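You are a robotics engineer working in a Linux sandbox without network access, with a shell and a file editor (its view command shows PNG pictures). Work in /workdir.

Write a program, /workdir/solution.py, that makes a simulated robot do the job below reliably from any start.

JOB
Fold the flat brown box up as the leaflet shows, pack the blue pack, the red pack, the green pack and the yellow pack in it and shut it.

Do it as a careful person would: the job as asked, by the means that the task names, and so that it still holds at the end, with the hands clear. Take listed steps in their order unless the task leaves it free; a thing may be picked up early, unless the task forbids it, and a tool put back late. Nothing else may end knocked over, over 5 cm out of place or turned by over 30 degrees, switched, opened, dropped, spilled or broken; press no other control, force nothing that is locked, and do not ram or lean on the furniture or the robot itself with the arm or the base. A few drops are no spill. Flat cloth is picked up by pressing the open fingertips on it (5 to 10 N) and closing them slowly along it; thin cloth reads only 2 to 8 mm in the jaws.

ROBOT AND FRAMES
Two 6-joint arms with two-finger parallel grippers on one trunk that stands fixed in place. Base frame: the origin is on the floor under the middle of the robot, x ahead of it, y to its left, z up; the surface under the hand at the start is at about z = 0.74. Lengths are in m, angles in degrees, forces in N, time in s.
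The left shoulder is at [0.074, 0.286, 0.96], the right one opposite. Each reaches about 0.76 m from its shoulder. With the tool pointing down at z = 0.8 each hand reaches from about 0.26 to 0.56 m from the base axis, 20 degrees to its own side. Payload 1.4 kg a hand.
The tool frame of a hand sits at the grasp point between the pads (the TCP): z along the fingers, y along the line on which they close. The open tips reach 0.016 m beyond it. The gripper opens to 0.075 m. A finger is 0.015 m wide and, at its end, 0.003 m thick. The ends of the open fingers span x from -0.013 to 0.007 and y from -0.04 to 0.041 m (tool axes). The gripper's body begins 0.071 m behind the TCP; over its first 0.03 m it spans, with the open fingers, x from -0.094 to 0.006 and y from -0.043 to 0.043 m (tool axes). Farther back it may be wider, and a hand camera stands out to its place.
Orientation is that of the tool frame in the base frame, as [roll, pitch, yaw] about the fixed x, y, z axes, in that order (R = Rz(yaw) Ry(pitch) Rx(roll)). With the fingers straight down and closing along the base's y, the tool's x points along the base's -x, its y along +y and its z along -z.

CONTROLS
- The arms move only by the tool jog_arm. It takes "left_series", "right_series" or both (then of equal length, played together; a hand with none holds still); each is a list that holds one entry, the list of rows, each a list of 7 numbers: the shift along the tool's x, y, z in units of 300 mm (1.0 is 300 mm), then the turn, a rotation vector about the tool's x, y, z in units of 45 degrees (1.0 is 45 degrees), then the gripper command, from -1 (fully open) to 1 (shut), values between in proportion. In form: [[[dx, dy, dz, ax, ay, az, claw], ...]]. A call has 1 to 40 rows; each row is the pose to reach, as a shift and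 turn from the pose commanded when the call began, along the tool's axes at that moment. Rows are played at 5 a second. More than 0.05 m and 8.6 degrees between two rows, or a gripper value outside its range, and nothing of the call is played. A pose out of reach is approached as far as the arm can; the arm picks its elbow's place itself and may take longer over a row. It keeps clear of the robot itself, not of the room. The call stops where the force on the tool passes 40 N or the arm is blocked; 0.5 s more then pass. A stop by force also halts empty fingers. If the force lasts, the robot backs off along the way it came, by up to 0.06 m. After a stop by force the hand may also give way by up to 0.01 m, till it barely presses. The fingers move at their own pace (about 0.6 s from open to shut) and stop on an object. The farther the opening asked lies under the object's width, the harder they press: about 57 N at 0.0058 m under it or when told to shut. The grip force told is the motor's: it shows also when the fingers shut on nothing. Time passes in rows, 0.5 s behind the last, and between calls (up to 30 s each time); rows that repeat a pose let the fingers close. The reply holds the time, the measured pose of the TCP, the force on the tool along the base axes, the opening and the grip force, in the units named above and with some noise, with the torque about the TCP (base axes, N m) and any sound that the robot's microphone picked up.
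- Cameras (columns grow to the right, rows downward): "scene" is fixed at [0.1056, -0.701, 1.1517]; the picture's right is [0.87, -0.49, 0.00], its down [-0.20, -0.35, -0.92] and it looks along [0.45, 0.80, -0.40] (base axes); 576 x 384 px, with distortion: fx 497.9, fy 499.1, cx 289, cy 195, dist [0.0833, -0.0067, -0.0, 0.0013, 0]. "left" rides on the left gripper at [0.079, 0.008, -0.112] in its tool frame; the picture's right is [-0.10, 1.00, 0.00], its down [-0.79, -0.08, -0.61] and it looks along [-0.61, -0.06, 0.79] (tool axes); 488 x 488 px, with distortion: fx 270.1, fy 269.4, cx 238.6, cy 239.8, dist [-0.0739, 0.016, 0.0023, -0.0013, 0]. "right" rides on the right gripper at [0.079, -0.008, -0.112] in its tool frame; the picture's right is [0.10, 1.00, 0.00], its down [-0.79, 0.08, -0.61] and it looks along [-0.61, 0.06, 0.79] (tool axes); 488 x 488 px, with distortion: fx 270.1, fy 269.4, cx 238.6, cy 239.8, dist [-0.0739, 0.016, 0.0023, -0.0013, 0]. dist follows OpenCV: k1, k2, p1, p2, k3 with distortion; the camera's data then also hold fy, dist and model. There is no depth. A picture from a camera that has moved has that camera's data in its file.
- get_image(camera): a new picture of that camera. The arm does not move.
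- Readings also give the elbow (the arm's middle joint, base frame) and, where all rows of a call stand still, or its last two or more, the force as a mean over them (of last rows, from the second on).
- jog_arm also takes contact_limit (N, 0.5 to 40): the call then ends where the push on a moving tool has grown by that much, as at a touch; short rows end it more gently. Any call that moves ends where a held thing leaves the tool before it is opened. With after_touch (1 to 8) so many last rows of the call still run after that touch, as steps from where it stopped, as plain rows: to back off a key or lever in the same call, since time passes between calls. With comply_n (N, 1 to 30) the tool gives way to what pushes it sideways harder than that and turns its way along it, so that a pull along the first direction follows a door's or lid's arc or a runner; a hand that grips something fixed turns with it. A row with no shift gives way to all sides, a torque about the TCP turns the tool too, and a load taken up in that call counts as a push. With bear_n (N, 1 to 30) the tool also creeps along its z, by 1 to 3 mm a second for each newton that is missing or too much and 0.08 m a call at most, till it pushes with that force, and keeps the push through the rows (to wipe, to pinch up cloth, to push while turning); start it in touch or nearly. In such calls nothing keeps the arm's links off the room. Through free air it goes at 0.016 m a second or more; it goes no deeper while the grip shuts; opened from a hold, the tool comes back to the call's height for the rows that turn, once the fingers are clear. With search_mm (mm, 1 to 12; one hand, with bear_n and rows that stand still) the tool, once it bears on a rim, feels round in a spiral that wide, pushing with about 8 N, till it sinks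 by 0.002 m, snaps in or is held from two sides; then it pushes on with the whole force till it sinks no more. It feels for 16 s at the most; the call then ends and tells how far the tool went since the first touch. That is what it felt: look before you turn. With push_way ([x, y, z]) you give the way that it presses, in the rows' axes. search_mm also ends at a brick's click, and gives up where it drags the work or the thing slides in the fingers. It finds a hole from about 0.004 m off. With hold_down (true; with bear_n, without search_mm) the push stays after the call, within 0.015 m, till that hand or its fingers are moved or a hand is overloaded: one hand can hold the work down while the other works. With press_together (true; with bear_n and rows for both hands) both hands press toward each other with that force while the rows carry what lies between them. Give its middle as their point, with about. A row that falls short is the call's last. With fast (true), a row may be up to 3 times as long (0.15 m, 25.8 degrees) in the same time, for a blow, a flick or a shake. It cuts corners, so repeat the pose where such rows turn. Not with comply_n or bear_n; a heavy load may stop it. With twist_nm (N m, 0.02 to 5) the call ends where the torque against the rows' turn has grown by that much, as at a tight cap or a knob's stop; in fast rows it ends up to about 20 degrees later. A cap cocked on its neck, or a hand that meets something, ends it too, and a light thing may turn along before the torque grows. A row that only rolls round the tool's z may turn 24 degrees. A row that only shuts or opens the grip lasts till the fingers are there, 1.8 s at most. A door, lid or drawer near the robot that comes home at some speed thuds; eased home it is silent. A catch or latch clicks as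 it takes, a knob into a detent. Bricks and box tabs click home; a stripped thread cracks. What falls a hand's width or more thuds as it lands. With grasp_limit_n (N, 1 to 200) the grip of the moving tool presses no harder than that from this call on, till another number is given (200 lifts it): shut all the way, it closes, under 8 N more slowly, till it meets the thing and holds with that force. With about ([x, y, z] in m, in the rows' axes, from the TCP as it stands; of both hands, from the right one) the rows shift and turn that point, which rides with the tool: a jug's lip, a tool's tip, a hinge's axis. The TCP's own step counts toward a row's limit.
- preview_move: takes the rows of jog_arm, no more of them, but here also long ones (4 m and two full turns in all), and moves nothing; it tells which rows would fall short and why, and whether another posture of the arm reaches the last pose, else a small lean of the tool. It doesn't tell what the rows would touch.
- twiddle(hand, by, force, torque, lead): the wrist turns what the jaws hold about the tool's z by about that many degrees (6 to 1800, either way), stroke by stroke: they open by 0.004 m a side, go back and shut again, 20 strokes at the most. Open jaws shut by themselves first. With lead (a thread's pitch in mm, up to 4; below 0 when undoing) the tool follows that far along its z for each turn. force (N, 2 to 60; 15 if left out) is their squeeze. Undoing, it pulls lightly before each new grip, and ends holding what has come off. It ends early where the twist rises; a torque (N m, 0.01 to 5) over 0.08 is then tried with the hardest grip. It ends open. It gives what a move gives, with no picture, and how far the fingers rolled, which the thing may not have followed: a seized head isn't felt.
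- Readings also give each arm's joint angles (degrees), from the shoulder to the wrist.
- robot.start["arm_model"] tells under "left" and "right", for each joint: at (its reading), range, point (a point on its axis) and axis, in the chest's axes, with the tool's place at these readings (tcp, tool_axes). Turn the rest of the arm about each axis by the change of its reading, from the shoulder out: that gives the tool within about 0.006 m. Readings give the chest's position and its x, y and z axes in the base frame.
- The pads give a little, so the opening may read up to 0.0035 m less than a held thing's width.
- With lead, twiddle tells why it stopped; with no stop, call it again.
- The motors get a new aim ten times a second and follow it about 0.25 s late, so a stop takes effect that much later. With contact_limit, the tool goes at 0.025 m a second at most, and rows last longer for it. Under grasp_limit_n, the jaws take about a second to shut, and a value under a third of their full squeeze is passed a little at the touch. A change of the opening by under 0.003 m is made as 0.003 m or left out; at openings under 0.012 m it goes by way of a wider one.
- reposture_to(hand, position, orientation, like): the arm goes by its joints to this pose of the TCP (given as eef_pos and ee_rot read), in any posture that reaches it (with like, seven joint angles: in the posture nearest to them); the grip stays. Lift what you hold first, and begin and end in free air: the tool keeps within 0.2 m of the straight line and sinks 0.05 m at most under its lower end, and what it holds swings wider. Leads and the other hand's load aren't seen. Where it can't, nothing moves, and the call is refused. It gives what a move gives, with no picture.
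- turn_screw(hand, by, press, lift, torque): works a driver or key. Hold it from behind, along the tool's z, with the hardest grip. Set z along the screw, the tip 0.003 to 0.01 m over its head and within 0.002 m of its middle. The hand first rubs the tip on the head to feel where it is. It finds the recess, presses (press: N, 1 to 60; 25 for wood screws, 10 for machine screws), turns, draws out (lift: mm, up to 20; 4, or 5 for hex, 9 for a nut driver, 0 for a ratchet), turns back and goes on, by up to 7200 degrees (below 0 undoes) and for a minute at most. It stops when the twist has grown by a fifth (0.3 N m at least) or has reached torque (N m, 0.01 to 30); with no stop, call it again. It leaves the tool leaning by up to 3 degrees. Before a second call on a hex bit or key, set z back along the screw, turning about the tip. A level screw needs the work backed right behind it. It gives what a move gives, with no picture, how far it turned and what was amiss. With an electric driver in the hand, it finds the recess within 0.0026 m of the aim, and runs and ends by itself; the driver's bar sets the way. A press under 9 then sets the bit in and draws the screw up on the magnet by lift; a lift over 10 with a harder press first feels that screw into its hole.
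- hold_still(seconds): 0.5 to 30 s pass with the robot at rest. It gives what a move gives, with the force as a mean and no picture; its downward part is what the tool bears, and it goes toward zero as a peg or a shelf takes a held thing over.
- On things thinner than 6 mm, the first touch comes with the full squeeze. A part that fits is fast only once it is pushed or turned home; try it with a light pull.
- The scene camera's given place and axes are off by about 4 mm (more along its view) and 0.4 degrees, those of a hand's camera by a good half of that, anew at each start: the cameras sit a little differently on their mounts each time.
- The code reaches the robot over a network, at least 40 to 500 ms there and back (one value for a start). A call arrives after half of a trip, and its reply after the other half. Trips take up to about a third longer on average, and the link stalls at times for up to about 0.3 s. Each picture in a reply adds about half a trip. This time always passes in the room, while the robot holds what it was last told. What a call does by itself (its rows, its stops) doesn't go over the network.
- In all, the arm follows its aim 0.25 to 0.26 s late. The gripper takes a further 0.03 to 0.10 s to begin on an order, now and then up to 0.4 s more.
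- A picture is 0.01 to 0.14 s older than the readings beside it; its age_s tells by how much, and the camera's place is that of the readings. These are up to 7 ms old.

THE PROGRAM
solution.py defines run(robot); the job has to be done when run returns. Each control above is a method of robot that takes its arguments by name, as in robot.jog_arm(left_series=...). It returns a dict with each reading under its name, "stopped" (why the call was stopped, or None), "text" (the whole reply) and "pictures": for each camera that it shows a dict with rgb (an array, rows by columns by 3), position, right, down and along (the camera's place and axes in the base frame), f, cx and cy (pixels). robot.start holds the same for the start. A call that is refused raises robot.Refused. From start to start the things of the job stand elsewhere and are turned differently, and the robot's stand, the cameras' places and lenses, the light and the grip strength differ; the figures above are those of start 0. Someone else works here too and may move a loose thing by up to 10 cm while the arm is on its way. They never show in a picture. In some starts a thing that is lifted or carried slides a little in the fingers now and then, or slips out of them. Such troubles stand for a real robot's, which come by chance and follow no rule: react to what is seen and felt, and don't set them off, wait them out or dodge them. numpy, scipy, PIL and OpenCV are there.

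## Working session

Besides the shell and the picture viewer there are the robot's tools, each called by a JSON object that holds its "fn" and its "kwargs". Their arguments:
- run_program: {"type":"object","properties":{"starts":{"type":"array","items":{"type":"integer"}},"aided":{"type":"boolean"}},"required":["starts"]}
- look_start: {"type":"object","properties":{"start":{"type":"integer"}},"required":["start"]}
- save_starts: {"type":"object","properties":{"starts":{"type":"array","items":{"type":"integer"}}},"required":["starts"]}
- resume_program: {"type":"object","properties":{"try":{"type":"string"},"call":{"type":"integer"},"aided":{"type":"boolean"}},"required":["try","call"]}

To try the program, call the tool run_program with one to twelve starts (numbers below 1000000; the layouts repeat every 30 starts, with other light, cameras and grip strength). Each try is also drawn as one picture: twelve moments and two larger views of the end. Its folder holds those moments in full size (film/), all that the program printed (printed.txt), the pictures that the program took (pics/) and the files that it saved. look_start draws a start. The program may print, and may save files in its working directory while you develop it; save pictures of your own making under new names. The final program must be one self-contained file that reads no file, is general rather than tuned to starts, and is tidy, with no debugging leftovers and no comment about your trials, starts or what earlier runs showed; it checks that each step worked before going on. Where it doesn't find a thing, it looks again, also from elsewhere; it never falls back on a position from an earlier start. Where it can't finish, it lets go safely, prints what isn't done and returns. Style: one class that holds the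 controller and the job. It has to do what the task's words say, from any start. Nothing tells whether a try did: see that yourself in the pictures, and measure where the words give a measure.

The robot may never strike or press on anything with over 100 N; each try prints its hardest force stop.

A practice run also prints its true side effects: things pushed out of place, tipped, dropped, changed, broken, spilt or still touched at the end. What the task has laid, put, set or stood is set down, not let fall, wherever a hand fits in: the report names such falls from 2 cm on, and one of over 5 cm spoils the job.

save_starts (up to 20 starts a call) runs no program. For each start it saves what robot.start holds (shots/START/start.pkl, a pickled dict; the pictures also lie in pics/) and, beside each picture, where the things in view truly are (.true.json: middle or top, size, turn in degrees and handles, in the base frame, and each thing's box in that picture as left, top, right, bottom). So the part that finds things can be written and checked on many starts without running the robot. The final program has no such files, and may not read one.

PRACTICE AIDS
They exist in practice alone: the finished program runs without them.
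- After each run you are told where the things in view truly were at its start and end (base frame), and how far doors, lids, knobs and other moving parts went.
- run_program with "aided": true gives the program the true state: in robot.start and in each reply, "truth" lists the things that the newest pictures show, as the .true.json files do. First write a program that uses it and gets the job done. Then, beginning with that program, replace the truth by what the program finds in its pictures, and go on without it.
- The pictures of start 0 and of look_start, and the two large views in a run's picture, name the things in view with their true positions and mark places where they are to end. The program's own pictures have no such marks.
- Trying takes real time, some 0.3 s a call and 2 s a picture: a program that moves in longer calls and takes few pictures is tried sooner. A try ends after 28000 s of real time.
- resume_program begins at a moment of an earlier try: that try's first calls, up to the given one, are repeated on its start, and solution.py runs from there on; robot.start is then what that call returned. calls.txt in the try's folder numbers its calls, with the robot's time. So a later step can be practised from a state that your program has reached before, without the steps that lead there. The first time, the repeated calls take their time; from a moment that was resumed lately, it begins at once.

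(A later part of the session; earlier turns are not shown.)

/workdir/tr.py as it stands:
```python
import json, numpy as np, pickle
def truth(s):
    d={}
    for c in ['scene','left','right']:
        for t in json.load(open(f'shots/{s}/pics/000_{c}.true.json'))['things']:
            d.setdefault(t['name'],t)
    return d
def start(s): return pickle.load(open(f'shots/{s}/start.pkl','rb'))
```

View /workdir/v/m1.png

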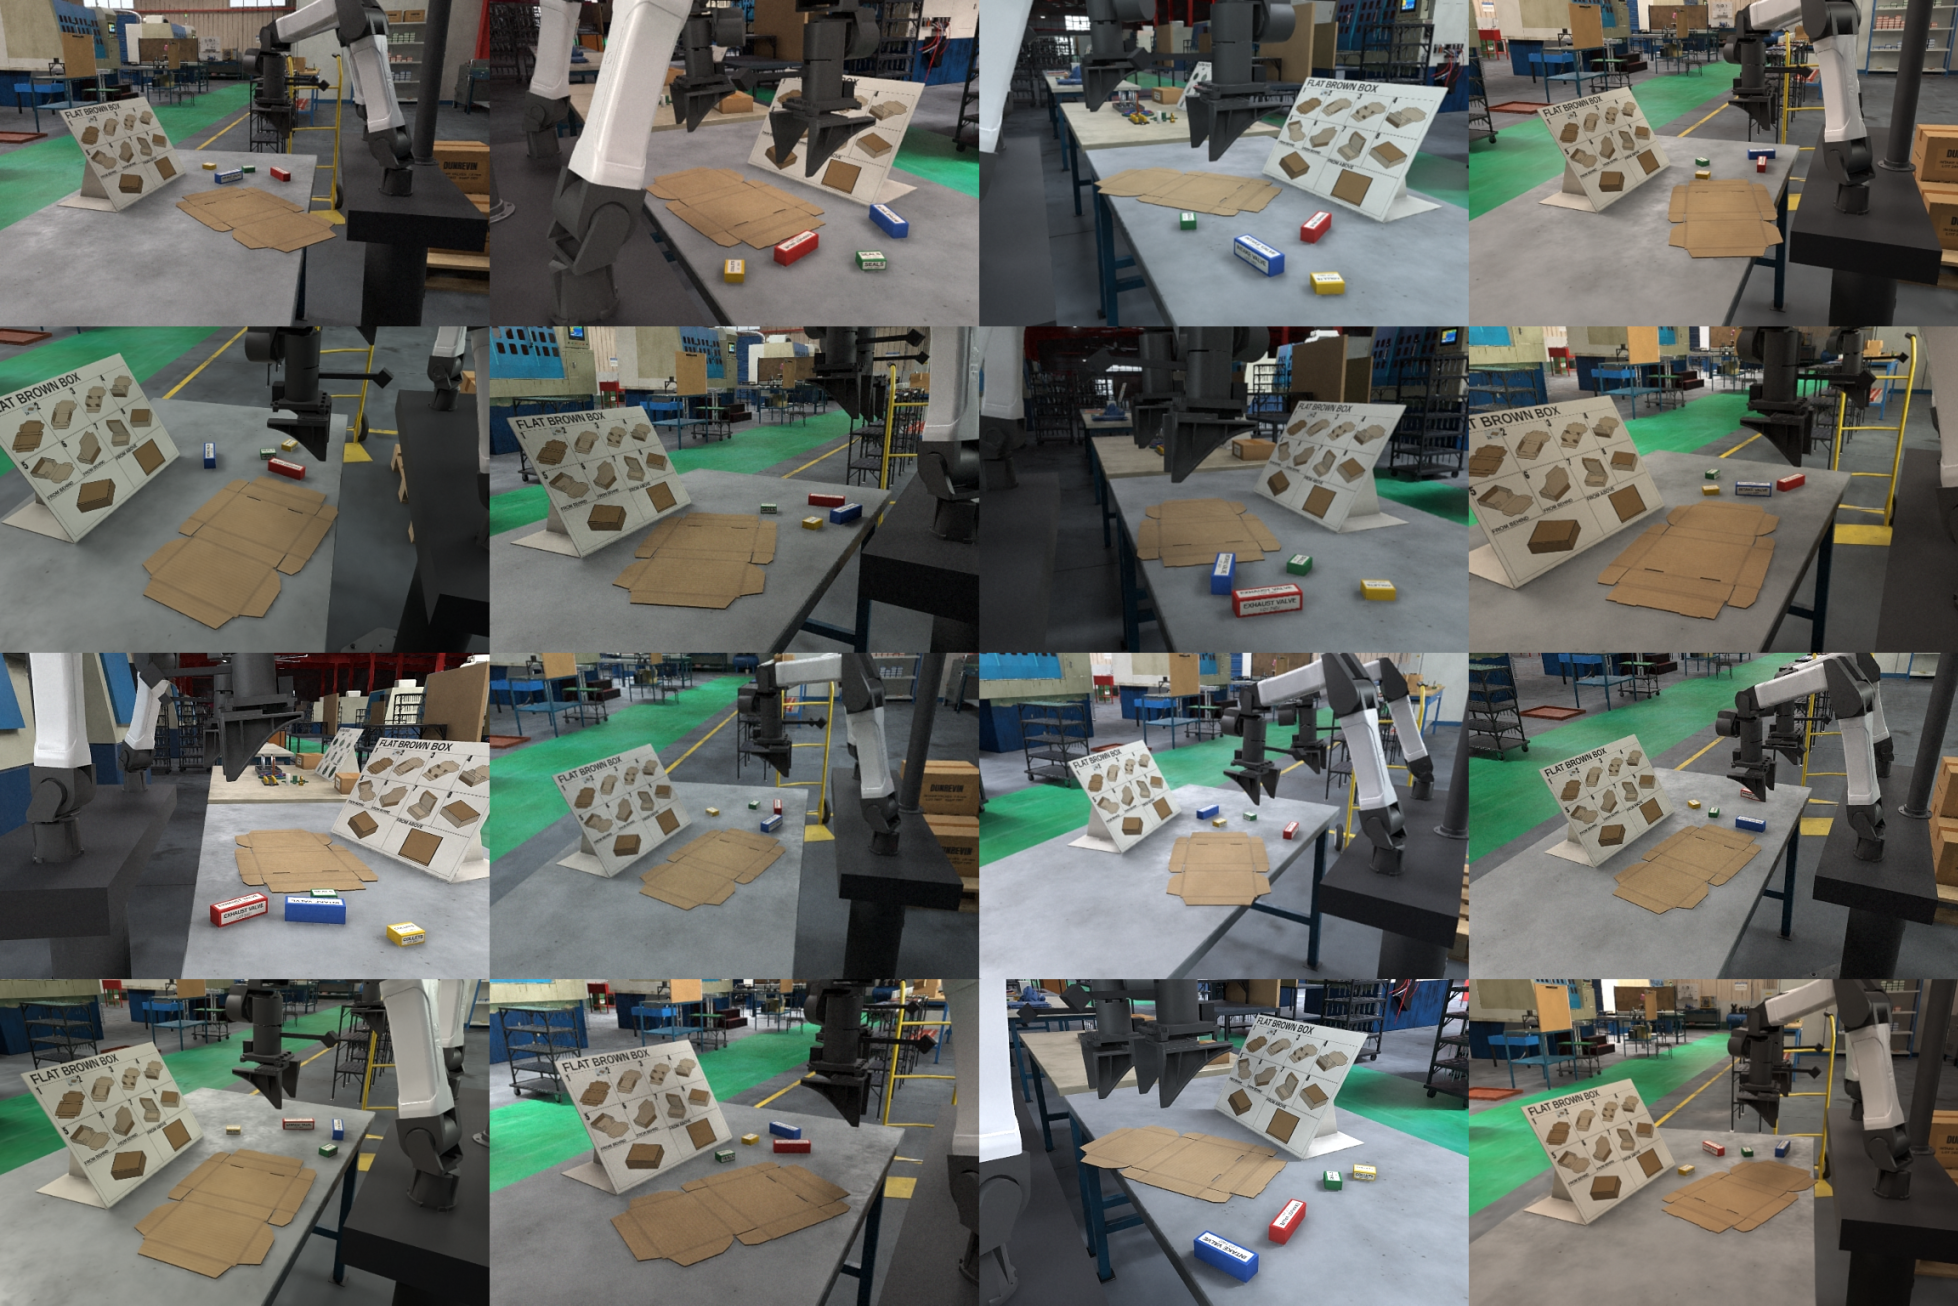

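```bash
cd /workdir; python3 -c "
import cv2, numpy as np
a=cv2.imread('shots/23/pics/000_scene.png')[70:310,0:240]
b=cv2.imread('shots/17/pics/000_scene.png')[60:300,320:560]
c=cv2.imread('shots/6/pics/000_scene.png')[50:290,0:240]
cv2.imwrite('v/a.png',cv2.resize(np.hstack([a,c]),None,fx=4,fy=4,interpolation=cv2.INTER_CUBIC))
from tr import *
acc={}
for s in range(30):
    d=truth(s); b=d['flat brown box']
    if 'flat brown box lid' not in d: continue
    ax=np.array(d['flat brown box lid']['axis']); 
    yaw=np.radians(b['yaw']); R=np.array([[np.cos(yaw),-np.sin(yaw),0],[np.sin(yaw),np.cos(yaw),0],[0,0,1]])
    for n,t in d.items():
        if 'pivot' in t:
            acc.setdefault(n,[]).append(np.r_[R.T@(np.array(t['centre'])-b['centre']),R.T@(np.array(t['pivot'])-b['centre']),R.T@np.array(t['axis']), R.T@(np.array(t.get('handles',[b['centre']])[0])-b['centre'])])
    if 'flat brown box inside' in d: acc.setdefault('in',[]).append(np.r_[R.T@(np.array(d['flat brown box inside']['top'])-b['centre'])])
np.set_printoptions(precision=4,suppress=True,linewidth=200)
for n,v in acc.items(): print(n.replace('flat brown box','').ljust(18),len(v),np.mean(v,0))
"
```

```text
 left back ear     17 [-0.1188  0.0965  0.     -0.1196  0.0711  0.      1.0008 -0.0029  0.     -0.1096  0.1154  0.    ]
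 left side         16 [-0.1191  0.0002  0.     -0.0966  0.0003  0.      0.0028  1.0007  0.      0.      0.      0.    ]
 left lid wing     17 [-0.1087  0.1914  0.     -0.0916  0.1885  0.      0.0029  1.0008  0.     -0.1206  0.2016  0.    ]
 back wall         18 [ 0.0003  0.0968  0.      0.0001  0.0741  0.      1.0008 -0.0027  0.      0.      0.      0.    ]
 left front ear    16 [-0.1193 -0.099   0.     -0.1199 -0.0705  0.     -1.0007  0.0028  0.     -0.11   -0.1213  0.    ]
 lid               18 [ 0.0004  0.1882  0.      0.0002  0.119   0.      1.0008 -0.0027  0.      0.      0.      0.    ]
 lid flap          8 [ 0.0008  0.2753  0.      0.0005  0.257   0.      1.0005 -0.0038  0.      0.0007  0.2861  0.    ]
 front wall        18 [-0.0002 -0.0968  0.     -0.0001 -0.0741  0.     -1.0008  0.0027  0.      0.      0.      0.    ]
 wall top          16 [-0.0001 -0.1228  0.     -0.0002 -0.1191  0.     -1.0008  0.002   0.      0.      0.      0.    ]
 inner wall        16 [-0.0002 -0.1481  0.     -0.0002 -0.1258  0.     -1.0008  0.002   0.     -0.0003 -0.1623  0.    ]
in                 18 [-0.0001  0.0017  0.002 ]
 right back ear    4 [ 0.1191  0.0962  0.      0.1202  0.0708  0.      1.0011 -0.0047  0.      0.1151  0.1149  0.    ]
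 right lid wing    3 [ 0.1092  0.1909  0.      0.0928  0.1883  0.     -0.0052 -1.      0.      0.1216  0.2008  0.    ]
 right side        11 [ 0.1192 -0.      0.      0.0966 -0.0002  0.     -0.0018 -1.0006  0.      0.      0.      0.    ]
 right front ear   2 [ 0.1186 -0.0994  0.      0.1197 -0.0705  0.     -1.0008  0.0025  0.      0.1144 -0.1214  0.    ]
```

View /workdir/v/a.png

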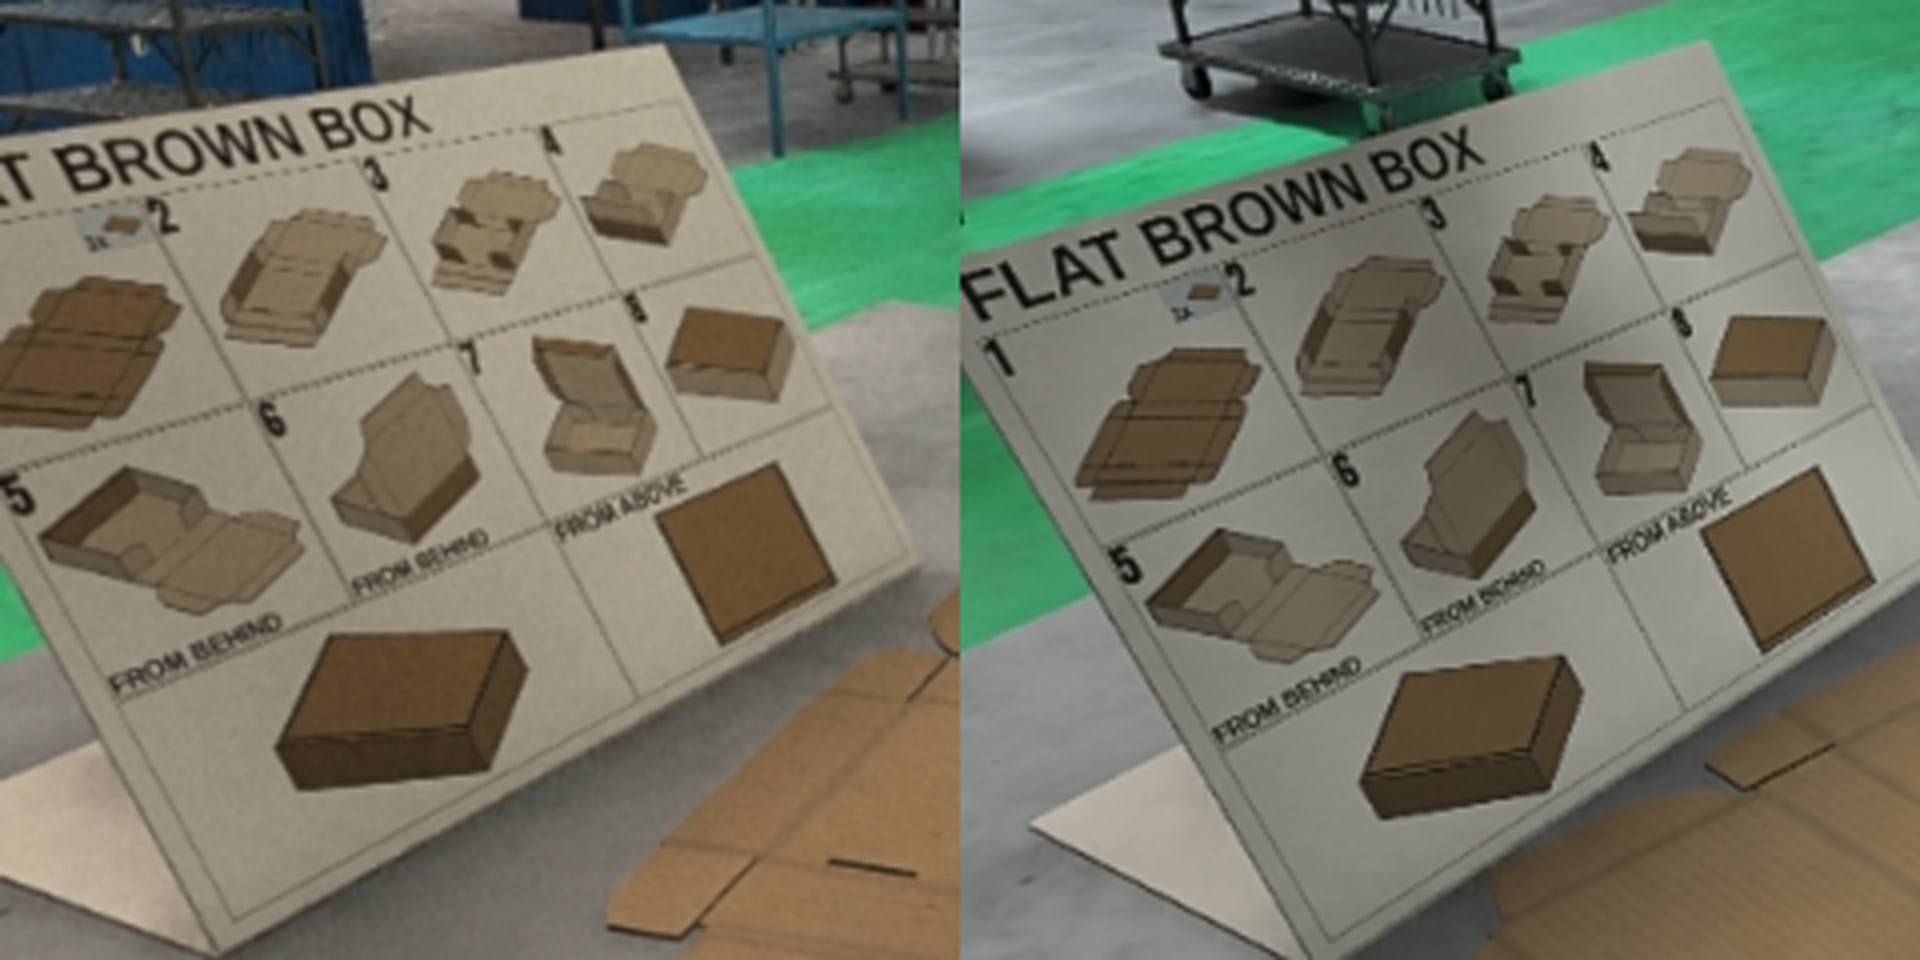

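```bash
cd /workdir; python3 -c "import mujoco; print(mujoco.__version__)"; python3 - <<'E'
import importlib.metadata as m
print(sorted((d.metadata['Name'],d.version) for d in m.distributions()))
E
which gcc g++ cc clang; df -h /workdir
```

```text
3.10.0
[('PyOpenGL', '3.1.10'), ('absl-py', '2.2.2'), ('etils', '1.12.0'), ('fsspec', '2024.12.0'), ('glfw', '2.10.0'), ('importlib_resources', '6.4.4'), ('mujoco', '3.10.0'), ('numpy', '2.3.5'), ('opencv-python-headless', '4.12.0.88'), ('pillow', '12.3.0'), ('scipy', '1.16.1'), ('typing_extensions', '4.15.0'), ('zipp', '3.21.0')]
Filesystem      Size  Used Avail Use% Mounted on
/dev/vda        252G  1.5G   80G   2% /which: no gcc in (/usr/local/sbin:/usr/local/bin:/usr/sbin:/usr/bin:/sbin:/bin)
which: no g++ in (/usr/local/sbin:/usr/local/bin:/usr/sbin:/usr/bin:/sbin:/bin)
which: no cc in (/usr/local/sbin:/usr/local/bin:/usr/sbin:/usr/bin:/sbin:/bin)
which: no clang in (/usr/local/sbin:/usr/local/bin:/usr/sbin:/usr/bin:/sbin:/bin)
```

```bash
cd /workdir; cat > solution.py <<'E'
import os, time, sys, pickle
import numpy as np
def run(robot):
    print(os.getcwd(), sys.path[:3], os.listdir('.'))
    print([a for a in dir(robot) if not a.startswith('_')])
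    print(robot.start.keys())
    t=time.time()
    r=robot.jog_arm(left_series=[[[0,0,0.05,0,0,0,1],[0,0,0.1,0,0,0,1],[0,0,0.1,0,0,0,1]]])
    print(time.time()-t, r['text'], r.keys(), list(r['pictures']))
    print([x['name'] for x in r.get('truth',[])] if isinstance(r.get('truth'),list) else r.get('truth'))
    t=time.time()
    r=robot.get_image(camera='scene')
    print(time.time()-t, r['text'], r.keys(), list(r['pictures']))
    print(r.get('truth'))
    t=time.time()
    r=robot.hold_still(seconds=0.5)
    print(time.time()-t, r['text'], r.keys(), list(r['pictures']))
    t=time.time()
    r=robot.preview_move(left_series=[[[0,0,0.05,0,0,0,1],[-2,0,0.1,0,0,0,1]]])
    print(time.time()-t, r['text'], r.keys(), list(r['pictures']))
    try:
        print(os.listdir('/workdir'))
    except Exception as e: print(e)
E
```

```text
(no output)
```

{"fn": "run_program", "kwargs": {"starts": [0], "aided": true}}

```text
start 0: the program ran to its end; ended at 2 s after 4 calls; force stops 0; side effects: none; picture: runs/003_start0/film.png
truly, at the start (base frame, m): flat brown box middle [0.477, 0.073, 0.741], turned 33.0 degrees; blue pack middle [0.356, -0.255, 0.755], turned 114.0 degrees; flat brown box inside top [0.476, 0.074, 0.743], turned 33.0 degrees; red pack middle [0.493, -0.224, 0.754], turned -149.0 degrees; green pack middle [0.661, -0.146, 0.75], turned 54.0 degrees; yellow pack middle [0.743, -0.149, 0.749], turned -45.0 degrees; flat brown box left back ear middle [0.325, 0.089, 0.741], turned to 0.0 degrees (shut 90.0, open 0.0); flat brown box left side middle [0.377, 0.008, 0.741], turned to 0.0 degrees (shut 90.0, open 0.0); flat brown box left lid wing middle [0.282, 0.175, 0.741], turned to 0.0 degrees (shut 90.0, open 0.0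); flat brown box back wall middle [0.425, 0.154, 0.741], turned to -0.0 degrees (shut 90.0, open 0.0); flat brown box left front ear middle [0.431, -0.075, 0.741], turned to -0.0 degrees (shut 90.0, open 0.0); flat brown box lid middle [0.376, 0.231, 0.741], turned to -0.0 degrees (shut 90.0, open 0.0); flat brown box lid flap middle [0.329, 0.305, 0.741], turned to 0.0 degrees (shut 90.0, open 0.0); flat brown box front wall middle [0.53, -0.009, 0.741], turned to -0.0 degrees (shut 90.0, open 0.0); flat brown box wall top middle [0.544, -0.03, 0.741], turned to -0.0 degrees (shut 90.0, open 0.0); flat brown box inner wall middle [0.557, -0.052, 0.741], turned to 0.0 degrees (shut 90.0, open 0.0)
truly, at the end (base frame, m): flat brown box middle [0.477, 0.073, 0.741], turned 33.0 degrees; blue pack middle [0.356, -0.255, 0.755], turned 114.0 degrees; flat brown box inside top [0.476, 0.074, 0.743], turned 33.0 degrees; red pack middle [0.493, -0.224, 0.754], turned -149.0 degrees; green pack middle [0.661, -0.146, 0.75], turned 54.0 degrees; yellow pack middle [0.743, -0.149, 0.749], turned -45.0 degrees; flat brown box left back ear middle [0.325, 0.089, 0.741], turned to 0.0 degrees (shut 90.0, open 0.0); flat brown box left side middle [0.377, 0.008, 0.741], turned to 0.0 degrees (shut 90.0, open 0.0); flat brown box left lid wing middle [0.282, 0.175, 0.741], turned to 0.0 degrees (shut 90.0, open 0.0); flat brown box back wall middle [0.425, 0.154, 0.741], turned to -0.0 degrees (shut 90.0, open 0.0); flat brown box left front ear middle [0.431, -0.075, 0.741], turned to -0.0 degrees (shut 90.0, open 0.0); flat brown box lid middle [0.376, 0.231, 0.741], turned to -0.0 degrees (shut 90.0, open 0.0); flat brown box lid flap middle [0.329, 0.305, 0.741], turned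 to 0.0 degrees (shut 90.0, open 0.0); flat brown box front wall middle [0.53, -0.009, 0.741], turned to -0.0 degrees (shut 90.0, open 0.0); flat brown box wall top middle [0.544, -0.03, 0.741], turned to -0.0 degrees (shut 90.0, open 0.0); flat brown box inner wall middle [0.557, -0.052, 0.741], turned to 0.0 degrees (shut 90.0, open 0.0)
truly, parts that move: flat brown box left back ear turns from 90 (shut) to 0 (open) degrees: 0 at the start, 0 to 0 on the way, 0 at the end; flat brown box left side turns from 90 (shut) to 0 (open) degrees: 0 at the start, 0 to 0 on the way, 0 at the end; flat brown box left lid wing turns from 90 (shut) to 0 (open) degrees: 0 at the start, 0 to 0 on the way, 0 at the end; flat brown box back wall turns from 90 (shut) to 0 (open) degrees: -0 at the start, -0 to -0 on the way, -0 at the end; flat brown box left front ear turns from 90 (shut) to 0 (open) degrees: -0 at the start, -0 to -0 on the way, -0 at the end; flat brown box lid turns from 90 (shut) to 0 (open) degrees: -0 at the start, -0 to -0 on the way, -0 at the end; flat brown box lid flap turns from 90 (shut) to 0 (open) degrees: 0 at the start, 0 to 0 on the way, 0 at the end; flat brown box front wall turns from 90 (shut) to 0 (open) degrees: -0 at the start, -0 to -0 on the way, -0 at the end
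 [0.376, 0.231, 0.741], 'moves': 'turns', 'axis': [0.84, 0.54, 0.0], 'pivot': [0.413, 0.173, 0.741], 'now': -0.0, 'shut_open': [90.0, 0.0]}, {'name': 'flat brown box lid flap', 'centre': [0.329, 0.305, 0.741], 'handles': [[0.323, 0.314, 0.741]], 'moves': 'turns', 'axis': [0.84, 0.54, 0.0], 'pivot': [0.339, 0.289, 0.741], 'now': 0.0, 'shut_open': [90.0, 0.0]}, {'name': 'flat brown box front wall', 'centre': [0.53, -0.009, 0.741], 'moves': 'turns', 'axis': [-0.84, -0.54, 0.0], 'pivot': [0.517, 0.01, 0.741], 'now': -0.0, 'shut_open': [90.0, 0.0]}, {'name': 'flat brown box wall top', 'centre': [0.544, -0.03, 0.741], 'moves': 'turns', 'axis': [-0.84, -0.54, 0.0], 'pivot': [0.542, -0.027, 0.741], 'now': -0.0, 'shut_open': [90.0, 0.0]}, {'name': 'flat brown box inner wall', 'centre': [0.557, -0.052, 0.741], 'handles': [[0.565, -0.064, 0.741]], 'moves': 'turns', 'axis': [-0.84, -0.54, 0.0], 'pivot': [0.545, -0.033, 0.741], 'now': 0.0, 'shut_open': [90.0, 0.0]}]
0.8113298416137695 t: 2.3
left_eef_pos: [0.2671, 0.0498, 0.929]
left_ee_rot: [-178.7, 0.6, 179.6]
left_contact_force: [0.2, -0.5, 0.5]
left_mean force: [0.34, -0.27, 0.79]
left_torque: [0.03, 0.04, 0.0]
left_opening: 0.0
left_finger_force: 41.7
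left_joint angles: [44.7, 17.7, 0.0, 95.6, 65.4, 89.5, 44.3]
left_elbow: [0.131, 0.2286, 1.211]
right_eef_pos: [0.2961, -0.153, 0.99]
right_ee_rot: [179.3, -0.1, -179.8]
right_contact_force: [-0.1, -0.4, 0.1]
right_mean force: [-0.06, -0.14, -0.09]
right_torque: [0.03, -0.01, 0.01]
right_opening: 0.0749
right_finger_force: 0.1
right_joint angles: [27.3, 9.5, 0.0, 92.1, 78.2, 89.3, 27.2]
right_elbow: [0.116, -0.2712, 1.22]
chest position: [-0.0, 0.0001, 0.9599]
chest axes: [[1.0, 0.0, 0.0], [0.0, 1.0, 0.0], [0.0, 0.0, 1.0]] dict_keys(['stopped', 'text', 't', 'left_eef_pos', 'left_ee_rot', 'left_contact_force', 'left_mean force', 'left_torque', 'left_opening', 'left_finger_force', 'left_joint angles', 'left_elbow', 'right_eef_pos', 'right_ee_rot', 'right_contact_force', 'right_mean force', 'right_torque', 'right_opening', 'right_finger_force', 'right_joint angles', 'right_elbow', 'chest position', 'chest axes', 'truth', 'pictures']) []
0.15511560440063477 left hand would fall short: row 2 (row 2: joint 4 at its end (1 is at the shoulder); short by 0.416 m and 0.0 degrees; no clear posture reaches the last pose from here) dict_keys(['stopped', 'text', 'left hand would fall short', 'truth', 'pictures']) []
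['shots', 'solution.py', 'v', 'tr.py', 'pics', 'start0', 'runs']
```

```bash
cd /workdir; ls -R runs/003_start0; cut -c1-1200 runs/003_start0/printed.txt | head -30; cat runs/003_start0/calls.txt
```

```text
runs/003_start0:
calls.txt
film
film.png
pics
printed.txt
solution.py

runs/003_start0/film:
00_0s.png
01_0s.png
02_0s.png
03_1s.png
04_1s.png
05_1s.png
06_1s.png
07_1s.png
08_1s.png
09_2s.png
10_2s.png
11_2s.png

runs/003_start0/pics:
000_left.json
000_left.png
000_right.json
000_right.png
000_scene.json
000_scene.png
002_scene.json
002_scene.png
['Refused', 'start']
dict_keys(['stopped', 'text', 't', 'left_eef_pos', 'left_ee_rot', 'left_contact_force', 'left_torque', 'left_opening', 'left_finger_force', 'left_joint angles', 'left_elbow', 'right_eef_pos', 'right_ee_rot', 'right_contact_force', 'right_torque', 'right_opening', 'right_finger_force', 'right_joint angles', 'right_elbow', 'chest position', 'chest axes', 'truth', 'pictures', 'arm_model'])
0.9296119213104248 t: 1.2
left_eef_pos: [0.2667, 0.0504, 0.9294]
left_ee_rot: [-178.8, 0.5, 179.6]
left_contact_force: [-0.3, -0.6, 0.8]
left_torque: [-0.03, -0.01, 0.02]
left_opening: 0.0
left_finger_force: 41.5
left_joint angles: [44.7, 17.7, 0.0, 95.6, 65.6, 89.5, 44.3]
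left_elbow: [0.131, 0.2286, 1.211]
right_eef_pos: [0.2961, -0.153, 0.99]
right_ee_rot: [179.3, -0.1, -179.8]
right_contact_force: [-0.3, -0.1, 0.2]
right_torque: [0.0, -0.05, -0.02]
right_opening: 0.0749
right_finger_force: 0.0
right_joint angles: [27.3, 9.5, 0.0, 92.1, 78.2, 89.3, 27.2]
right_elbow: [0.116, -0.2712, 1.22]
left joints allow a turn about the tool's z of: [170.0, -70.0]
chest position: [-0.0, 0.0001, 0.9599]
chest axes: [[1.0, 0.0, 0.0], [0.0, 1.0, 0.0], [0.0, 0.0, 1.0]] dict_keys(['stopped', 'text', 't', 'left_eef_pos', 'left_ee_rot', 'left_contact_force', 'left_torque', 'left_opening', 'left_finger_force', 'left_joint angles', 'left_elbow', 'right_eef_pos', 'right_ee_rot', 'right_contact_force', 'right_torque', 'right_opening', 'right_finger_force', 'right_joint angles', 'right_elbow', "left joints allow a turn about the tool's z of", 'chest position', 'chest axes', 'truth', 'pictures']) []
['flat brown box', 'blue pack', 'flat brown box inside', 'red pack', 'green pack', 'yellow pack', 'flat brown box left back ear', 'flat brown box left side', 'flat brown box left lid wing', 'flat brown box back wall', 'flat brown box left front ear', 'flat brown box lid', 'flat brown box lid flap', 'flat brown box front wall', 'flat brown box wall top', 'flat brown box inner wall']
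0.6039745807647705 taken dict_keys(['stopped', 'text', 'taken', 'truth', 'pictures']) ['scene']
[{'name': 'flat brown box', 'centre': [0.477, 0.073, 0.741], 'size': [0.193, 0.148, 0.003], 'yaw': 33.0, 'tilt': 0, 'foot_top_z': [0.74, 0.743]}, {'name': 'blue pack', 'centre': [0.356, -0.255, 0.755], 'size': [0.096, 0.031, 0.031], 'yaw': 114.0, 'tilt': 0, 'foot_top_z': [0.74, 0.771]}, {'name': 'flat brown box inside', 'top': [0.476, 0.074, 0.743], 'size': [0.166, 0.111], 'yaw': 33.0}, {'name': 'red pack', 'centre': [0.493, -0.224, 0.754], 'size': [0.096, 0.028, 0.028], 'yaw': -149.0, 'tilt': 0, 'foot_top_z': [0.74, 0.768]}, {'name': 'green pack', 'centre': [0.661, -0.146, 0.75], 'size': [0.042, 0.032, 0.02], 'yaw': 54.0, 'tilt': 0, 'foot_top_z': [0.74, 0.76]}, {'name': 'yellow pack', 'centre': [0.743, -0.149, 0.749], 'size': [0.042, 0.032, 0.018], 'yaw': -45.0, 'tilt': 0, 'foot_top_z': [0.74, 0.758]}, {'name': 'flat brown box left back ear', 'centre': [0.325, 0.089, 0.741], 'handles': [[0.323, 0.11, 0.741]], 'moves': 'turns', 'axis': [0.84, 0.54, 0.0], 'pivot': [0.338, 0.068, 0.741], 'now': 0.0, 'shut_open': [90.0, 0.0]}, {'name': 'flat brown box left side', 'centre': [0.377, 0.008, 0.741], 'moves': 'turns', 'axis': [-0.54, 0.84, 0.0], 'pivot': [0.396, 0.021, 0.741], 'now': 0.0, 
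0.8113298416137695 t: 2.3
left_eef_pos: [0.2671, 0.0498, 0.929]
left_ee_rot: [-178.7, 0.6, 179.6]
left_contact_force: [0.2, -0.5, 0.5]
1 1.2 s jog_arm
2 1.2 s get_image
3 2.3 s hold_still
4 2.3 s preview_move
```

View /workdir/runs/003_start0/film.png

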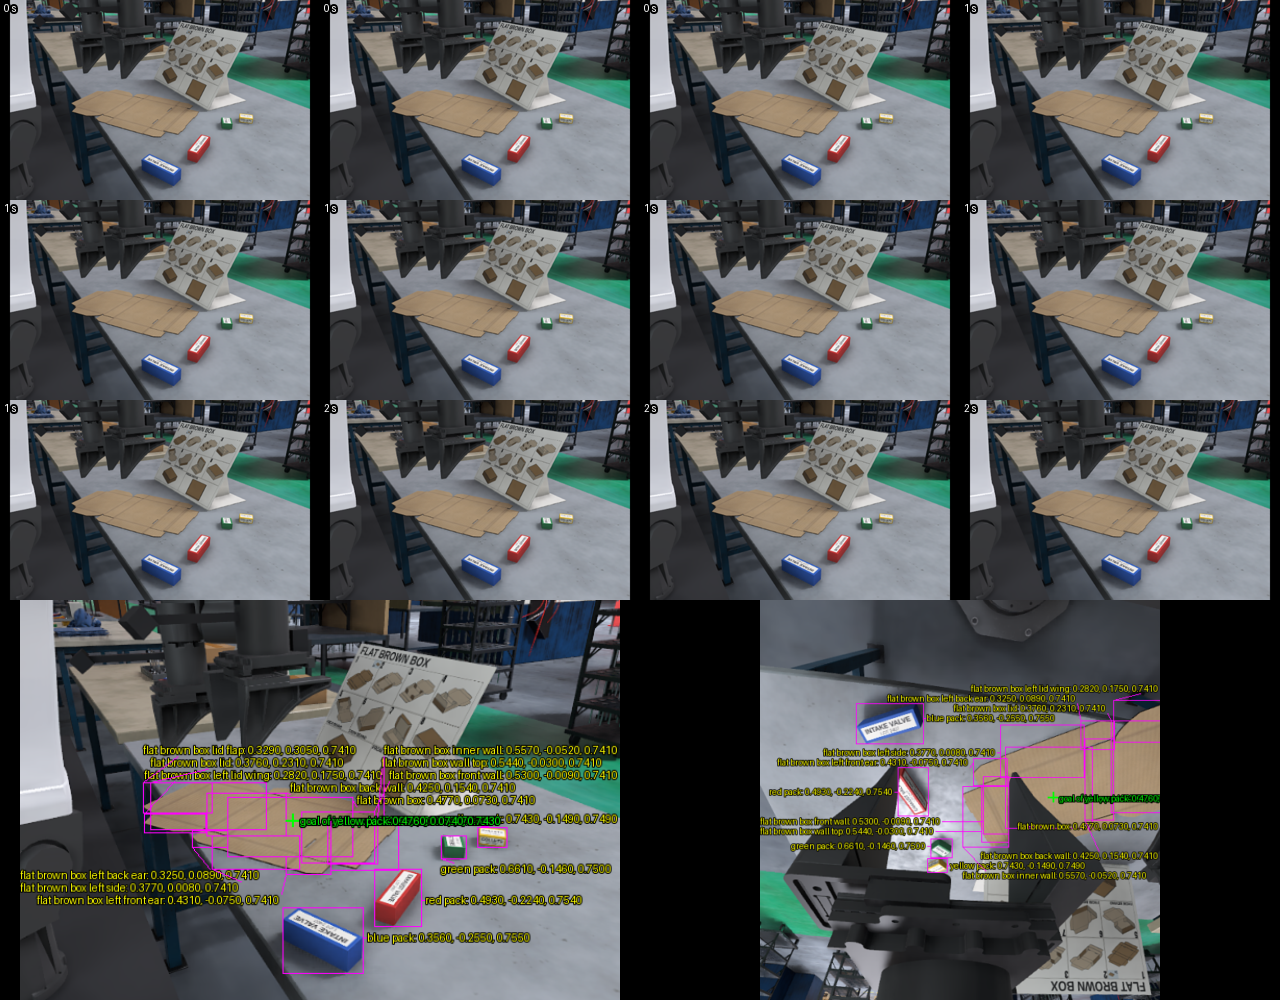

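```bash
mkdir -p /workdir/dev; cd /workdir/dev; mv ../tr.py .; sed -i "s#shots/#/workdir/shots/#g" tr.py; cat > lib.py <<'E'
import numpy as np, pickle, time, os
from scipy.spatial.transform import Rotation as Rot
np.set_printoptions(precision=4,suppress=True,linewidth=200)
H=('left','right'); IDX=[0,1,3,4,5,6]
def rv(v): return Rot.from_rotvec(v).as_matrix()
def logR(R): return Rot.from_matrix(R).as_rotvec()
def rpy(a): return Rot.from_euler('xyz',a,degrees=True).as_matrix()
def Rz(d): return rv([0,0,np.radians(d)])
def Rx(d): return rv([np.radians(d),0,0])
def Ry(d): return rv([0,np.radians(d),0])
DOWN=np.diag([-1.,1,-1])
def unit(v): v=np.asarray(v,float); return v/np.linalg.norm(v)
def frame(z,x):
    z=unit(z); x=np.asarray(x,float); x=unit(x-z*(x@z)); return np.c_[x,np.cross(z,x),z]
def rod(a,t):
    K=np.array([[0,-a[2],a[1]],[a[2],0,-a[0]],[-a[1],a[0],0]]); return np.eye(3)+np.sin(t)*K+(1-np.cos(t))*K@K
class Kin:
    def __init__(s,m,chest):
        s.q0=np.radians(np.array(m['at'])[IDX]); s.lim=np.radians(np.array(m['range'])[IDX])
        s.pt=np.array(m['point'])[IDX]+chest; s.ax=np.array(m['axis'])[IDX]; s.ax/=np.linalg.norm(s.ax,axis=1)[:,None]
        s.p0=np.array(m['tcp'])+chest; s.R0=Rot.from_matrix(np.array(m['tool_axes']).T).as_matrix()
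    def fk(s,q,full=False):
        R=np.eye(3); t=np.zeros(3); P=[];A=[]
        for i in range(6):
            P.append(R@s.pt[i]+t); A.append(R@s.ax[i])
            Ri=rod(s.ax[i],q[i]-s.q0[i]); t=R@(s.pt[i]-Ri@s.pt[i])+t; R=R@Ri
        p=R@s.p0+t
        if not full: return p,R@s.R0
        P=np.array(P);A=np.array(A)
        return p,R@s.R0,np.r_[np.cross(A,p-P).T,A.T],P
    def ik(s,p,R,q,n=40):
        q=np.array(q,float); W=np.array([1,1,1,.2,.2,.2])
        for k in range(n):
            a,B,J,_=s.fk(q,True); e=np.r_[p-a,logR(R@B.T)]*W
            if np.abs(e).max()<1e-5: break
            J=J*W[:,None]; d=np.linalg.solve(J.T@J+1e-5*np.eye(6),J.T@e)
            d*=min(1,.4/np.abs(d).max()); q=np.clip(q+d,s.lim[:,0],s.lim[:,1])
        return q,np.linalg.norm(e)
class Bot:
    def __init__(s,robot,model=None):
        s.robot=robot; s.r=robot.start; s.log=[]; s.n=0
        m=robot.start.get('arm_model') or model
        s.kin={h:Kin(m[h],np.array(s.r['chest position'])) for h in H}
        s.cmd={h:s.pose(h) for h in H}; s.grip={h:1-2*s.r[h+'_opening']/.075 for h in H}
        for h in H: s.grip[h]=float(np.clip(s.grip[h],-1,1))
        s.truth={}
    def pose(s,h): return np.array(s.r[h+'_eef_pos']),rpy(s.r[h+'_ee_rot'])
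    def q(s,h): return np.radians(np.array(s.r[h+'_joint angles'])[IDX])
    def F(s,h): return np.array(s.r.get(h+'_mean force',s.r[h+'_contact_force']))
    def rec(s,kind,r,**k):
        s.n+=1
        s.log.append(dict(kind=kind,n=s.n,r={a:b for a,b in r.items() if a not in('text',)},read={a:b for a,b in s.r.items() if a not in('text','pictures','truth')},cmd=dict(s.cmd),grip=dict(s.grip),**k))
        if r.get('truth'): s.truth.update({t['name'].replace('flat brown box ',''):t for t in r['truth']})
    def save(s): pickle.dump(s.log,open('log.pkl','wb'))
    def pic(s,c):
        r=s.robot.get_image(camera=c); s.rec('pic',r,cam=c); return r['pictures'][c]
    def rows(s,paths,**kw):
        """paths: hand -> list of (p,R,g), equal length"""
        n=len(next(iter(paths.values())))
        for a in range(0,n,40):
            args={}
            for h,P in paths.items():
                p0,R0=s.cmd[h]
                args[h+'_series']=[[[float(x) for x in np.r_[R0.T@(p-p0)/.3,np.degrees(logR(R0.T@R))/45,g]] for p,R,g in P[a:a+40]]]
            r=s.robot.jog_arm(**args,**kw); s.r=r
            for h,P in paths.items():
                p,R,g=P[a:a+40][-1]; s.cmd[h]=(np.array(p),R); s.grip[h]=g
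            s.rec('jog',r,kw=kw)
            extra=[l for l in r['text'].split('\n') if not l.startswith(('t:','left_','right_','chest','left joints allow','right joints allow'))]
            if extra or r['stopped']: print('  call',s.n,'STOP' if r['stopped'] else '',r['stopped'],extra)
            if r['stopped']:
                for h in paths: s.cmd[h]=s.pose(h)
                return r
        return r
    def go(s,left=None,right=None,step=.03,ang=7,hold=0,**kw):
        """each hand: list of waypoints (p,R,g) with None = keep; same number of waypoints"""
        W={h:(w if isinstance(w,list) else [w]) for h,w in zip(H,(left,right)) if w is not None}
        cur={h:(s.cmd[h][0],s.cmd[h][1],s.grip[h]) for h in W}; paths={h:[] for h in W}
        for i in range(max(len(w) for w in W.values())):
            nxt={}
            for h,w in W.items():
                t=w[min(i,len(w)-1)]; t=tuple(t)+(None,)*(3-len(t))
                nxt[h]=tuple(cur[h][j] if t[j] is None else (np.array(t[j],float) if j<2 else t[j]) for j in range(3))
            n=int(np.ceil(max(1e-6,max(max(np.linalg.norm(nxt[h][0]-cur[h][0])/step,np.degrees(np.linalg.norm(logR(cur[h][1].T@nxt[h][1])))/ang) for h in W))))
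            for h in W:
                w=logR(cur[h][1].T@nxt[h][1])
                for k in range(1,n+1): paths[h].append((cur[h][0]+(nxt[h][0]-cur[h][0])*k/n,cur[h][1]@rv(w*k/n),nxt[h][2]))
            cur=nxt
        for h in W: paths[h]+= [paths[h][-1]]*hold
        return s.rows(paths,**kw)
    def show(s,h,tag=''):
        p,R=s.pose(h); c,C=s.cmd[h]
        print(tag,s.n,h,'p',p,'p-cmd mm',np.round((p-c)*1e3,1),'rot',np.round(np.degrees(logR(R@C.T)),1),'F',s.F(h),'open',s.r[h+'_opening'])
    def angles(s,*cams):
        s.truth={}
        for c in cams or ['scene']: s.pic(c)
        b=s.truth.get('flat brown box')
        print('   ',s.n,'box',b and (b['centre'],b['yaw'],b['tilt']),{k:t['now'] for k,t in s.truth.items() if 'now' in t and abs(t['now'])>0.5})
E
cat > ../solution.py <<'E'
import sys; sys.path.insert(0,'/workdir/dev')
from lib import *
def run(robot):
    b=Bot(robot)
    rng=np.random.default_rng(1)
    b.go(left=([.3,.25,.95],DOWN),right=([.3,-.3,.95],DOWN))
    for i in range(24):
        W={}
        for h,sg in zip(H,(1,-1)):
            k=b.kin[h]
            while True:
                p=np.array([rng.uniform(.3,.48),(rng.uniform(0.12,.3) if sg>0 else rng.uniform(-.35,-.15)),rng.uniform(.81,.93)])
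                R=rv(np.r_[rng.uniform(-.4,.4),rng.uniform(-.5,.1),0])@Rz(rng.uniform(-50,50))@DOWN
                q,e=k.ik(p,R,b.q(h))
                if e<1e-4 and (q-k.lim[:,0]).min()>.15 and (k.lim[:,1]-q).min()>.15: break
            W[h]=(p,R,float(rng.choice([-1,1])))
        b.go(**W,hold=2)
        b.show('left'); b.show('right')
        b.pic('left')
        if i%3==0: b.pic('scene')
    b.save()
E
```

```text
(no output)
```

{"fn": "run_program", "kwargs": {"starts": [14]}}

```text
start 14: the program ran to its end; ended at 65 s after 57 calls; force stops 0; side effects: none; picture: runs/004_start14/film.png
truly, at the start (base frame, m): flat brown box middle [0.405, 0.094, 0.741], turned -2.0 degrees; blue pack middle [0.277, -0.298, 0.755], turned -61.0 degrees; flat brown box inside top [0.405, 0.095, 0.743], turned -2.0 degrees; red pack middle [0.456, -0.223, 0.754], turned 81.0 degrees; green pack middle [0.317, -0.181, 0.75], turned 179.0 degrees; yellow pack middle [0.385, -0.183, 0.749], turned 22.0 degrees; flat brown box left side middle [0.285, 0.097, 0.741], turned to 0.0 degrees (shut 90.0, open 0.0); flat brown box left front ear middle [0.282, -0.002, 0.741], turned to -0.0 degrees (shut 90.0, open 0.0); flat brown box left back ear middle [0.289, 0.194, 0.741], turned to 0.0 degrees (shut 90.0, open 0.0); flat brown box front wall middle [0.402, -0.003, 0.741], turned to -0.0 degrees (shut 90.0, open 0.0); flat brown box wall top middle [0.401, -0.029, 0.741], turned to -0.0 degrees (shut 90.0, open 0.0); flat brown box inner wall middle [0.4, -0.054, 0.741], turned to 0.0 degrees (shut 90.0, open 0.0); flat brown box back wall middle [0.408, 0.19, 0.741], turned to -0.0 degrees (shut 90.0, open 0.0); flat brown box left lid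 wing middle [0.302, 0.288, 0.741], turned to 0.0 degrees (shut 90.0, open 0.0); flat brown box right side middle [0.524, 0.09, 0.741], turned to 0.0 degrees (shut 90.0, open 0.0); flat brown box right front ear middle [0.52, -0.009, 0.741], turned to -0.0 degrees (shut 90.0, open 0.0)
truly, at the end (base frame, m): flat brown box middle [0.405, 0.094, 0.741], turned -2.0 degrees; blue pack middle [0.277, -0.298, 0.755], turned -61.0 degrees; flat brown box inside top [0.405, 0.095, 0.743], turned -2.0 degrees; red pack middle [0.456, -0.223, 0.754], turned 81.0 degrees; green pack middle [0.317, -0.181, 0.75], turned 179.0 degrees; yellow pack middle [0.385, -0.183, 0.749], turned 22.0 degrees; flat brown box lid middle [0.41, 0.282, 0.741], turned to 0.0 degrees (shut 90.0, open 0.0); flat brown box lid flap middle [0.413, 0.369, 0.741], turned to 0.0 degrees (shut 90.0, open 0.0); flat brown box left lid wing middle [0.302, 0.288, 0.741], turned to 0.0 degrees (shut 90.0, open 0.0); flat brown box back wall middle [0.408, 0.19, 0.741], turned to -0.0 degrees (shut 90.0, open 0.0); flat brown box right lid wing middle [0.52, 0.281, 0.741], turned to 0.0 degrees (shut 90.0, open 0.0); flat brown box left back ear middle [0.289, 0.194, 0.741], turned to 0.0 degrees (shut 90.0, open 0.0); flat brown box right back ear middle [0.526, 0.186, 0.741], turned to 0.0 degrees (shut 90.0, open 0.0); flat brown box left side middle [0.285, 0.097, 0.741], turned to 0.0 degrees (shut 90.0, open 0.0); flat brown box right side middle [0.524, 0.09, 0.741], turned to 0.0 degrees (shut 90.0, open 0.0); flat brown box inner wall middle [0.4, -0.054, 0.741], turned to 0.0 degrees (shut 90.0, open 0.0)
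truly, parts that move: flat brown box left side turns from 90 (shut) to 0 (open) degrees: 0 at the start, 0 to 0 on the way, 0 at the end; flat brown box left front ear turns from 90 (shut) to 0 (open) degrees: -0 at the start, -0 to -0 on the way, -0 at the end; flat brown box left back ear turns from 90 (shut) to 0 (open) degrees: 0 at the start, 0 to 0 on the way, 0 at the end; flat brown box front wall turns from 90 (shut) to 0 (open) degrees: -0 at the start, -0 to -0 on the way, -0 at the end; flat brown box wall top turns from 90 (shut) to 0 (open) degrees: -0 at the start, -0 to -0 on the way, -0 at the end; flat brown box inner wall turns from 90 (shut) to 0 (open) degrees: 0 at the start, 0 to 0 on the way, 0 at the end; flat brown box back wall turns from 90 (shut) to 0 (open) degrees: -0 at the start, -0 to -0 on the way, -0 at the end; flat brown box left lid wing turns from 90 (shut) to 0 (open) degrees: 0 at the start, 0 to 0 on the way, 0 at the end
.2556 0.8573] p-cmd mm [-1.8 -0.9  4.1] rot [ 0.2 -0.9  0.4] F [-1.63 -0.15 -0.32] open 0.0
 33 right p [ 0.3079 -0.2481  0.9247] p-cmd mm [ 4.9  3.2 -1.9] rot [ 1.  -0.4 -0.8] F [1.18 0.14 0.13] open 0.0
 35 left p [0.3387 0.285  0.8059] p-cmd mm [ 1.   2.1 -6.1] rot [0.8 0.5 0.4] F [ 1.08 -0.06 -0.26] open 0.0749
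 35 right p [ 0.4045 -0.1933  0.8877] p-cmd mm [-4.5 -4.5  2.1] rot [-0.8  0.6  0.6] F [-1.58 -0.66 -0.52] open 0.0
 37 left p [0.3816 0.1892 0.8659] p-cmd mm [ 1.2  2.3 -1.3] rot [-0.2  1.2 -0.5] F [1.38 0.   0.08] open 0.0749
 37 right p [ 0.4386 -0.2299  0.9146] p-cmd mm [-3.9 -0.9  1.2] rot [-0.7 -0.  -0.4] F [-2.    0.16 -0.36] open 0.0749
 40 left p [0.4399 0.1674 0.822 ] p-cmd mm [-1.   2.2  3. ] rot [-1.1 -0.3 -0.1] F [-1.36  0.87 -0.17] open 0.0749
 40 right p [ 0.415  -0.3438  0.8399] p-cmd mm [ 4.9 -0.6  7.5] rot [-0.7 -0.7 -0.2] F [0.33 0.05 0.66] open 0.0
 42 left p [0.469  0.1489 0.875 ] p-cmd mm [-2.4  1.1  3.8] rot [ 0.5 -0.6  0.5] F [-2.37  0.84 -0.41] open 0.0749
 42 right p [ 0.3081 -0.3156  0.8299] p-cmd mm [-0.2 -0.6 -3.1] rot [ 0.8  0.9 -1. ] F [ 0.86 -0.38 -0.01] open 0.0747
 44 left p [0.3182 0.1875 0.8182] p-cmd mm [-3.1  2.7 -3. ] rot [-0.   1.5 -0.3] F [ 0.96 -0.3   0.07] open 0.0
 44 right p [ 0.31   -0.2059  0.8785] p-cmd mm [-7.6 -4.1 -9.6] rot [-0.4  2.6  0.8] F [ 0.14 -0.11 -0.92] open 0.0747
 47 left p [0.4183 0.1492 0.855 ] p-cmd mm [-5.   1.1 -1.3] rot [0.6 0.6 0.6] F [-1.36  0.19 -0.17] open 0.075
 47 right p [ 0.3822 -0.1734  0.849 ] p-cmd mm [-1.2 -0.3  1. ] rot [ 0.8 -0.2  0.3] F [-1.25 -1.06 -0.39] open 0.0747
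 49 left p [0.323  0.2907 0.9022] p-cmd mm [ 6.3 -2.7  1.8] rot [-0.7 -0.7 -0.1] F [ 1.08 -0.05  0.31] open 0.075
 49 right p [ 0.4505 -0.266   0.8214] p-cmd mm [-6.9  0.2  1.6] rot [-0.8  0.8 -0.6] F [-1.6   0.15 -0.25] open 0.0747
 51 left p [0.3179 0.2041 0.8204] p-cmd mm [-2.5  0.2 -0.7] rot [-1.  -0.2  1. ] F [-0.9   0.6  -0.45] open 0.0
 51 right p [ 0.4417 -0.1672  0.8857] p-cmd mm [ 0.1 -0.3 -4.7] rot [0.3 1.2 0.6] F [1.3  0.15 0.3 ] open 0.0
 54 left p [0.3177 0.2889 0.8863] p-cmd mm [ 5.9 -4.7 -1.2] rot [-0.7  0.  -1.3] F [ 1.47 -0.54 -0.08] open 0.0749
 54 right p [ 0.3361 -0.2894  0.8743] p-cmd mm [ 6.2  5.2 -1.7] rot [ 0.8 -0.2 -0.1] F [ 1.47  0.66 -0.01] open 0.075
 56 left p [0.3962 0.295  0.8646] p-cmd mm [-7.4  1.  -0.4] rot [0.5 0.5 0.6] F [-1.21 -0.12  0.  ] open 0.0
 56 right p [ 0.4115 -0.3008  0.8587] p-cmd mm [-0.2 -0.8  0.8] rot [-0.9 -0.4 -0.4] F [-1.59  0.48 -0.6 ] open 0.0
```

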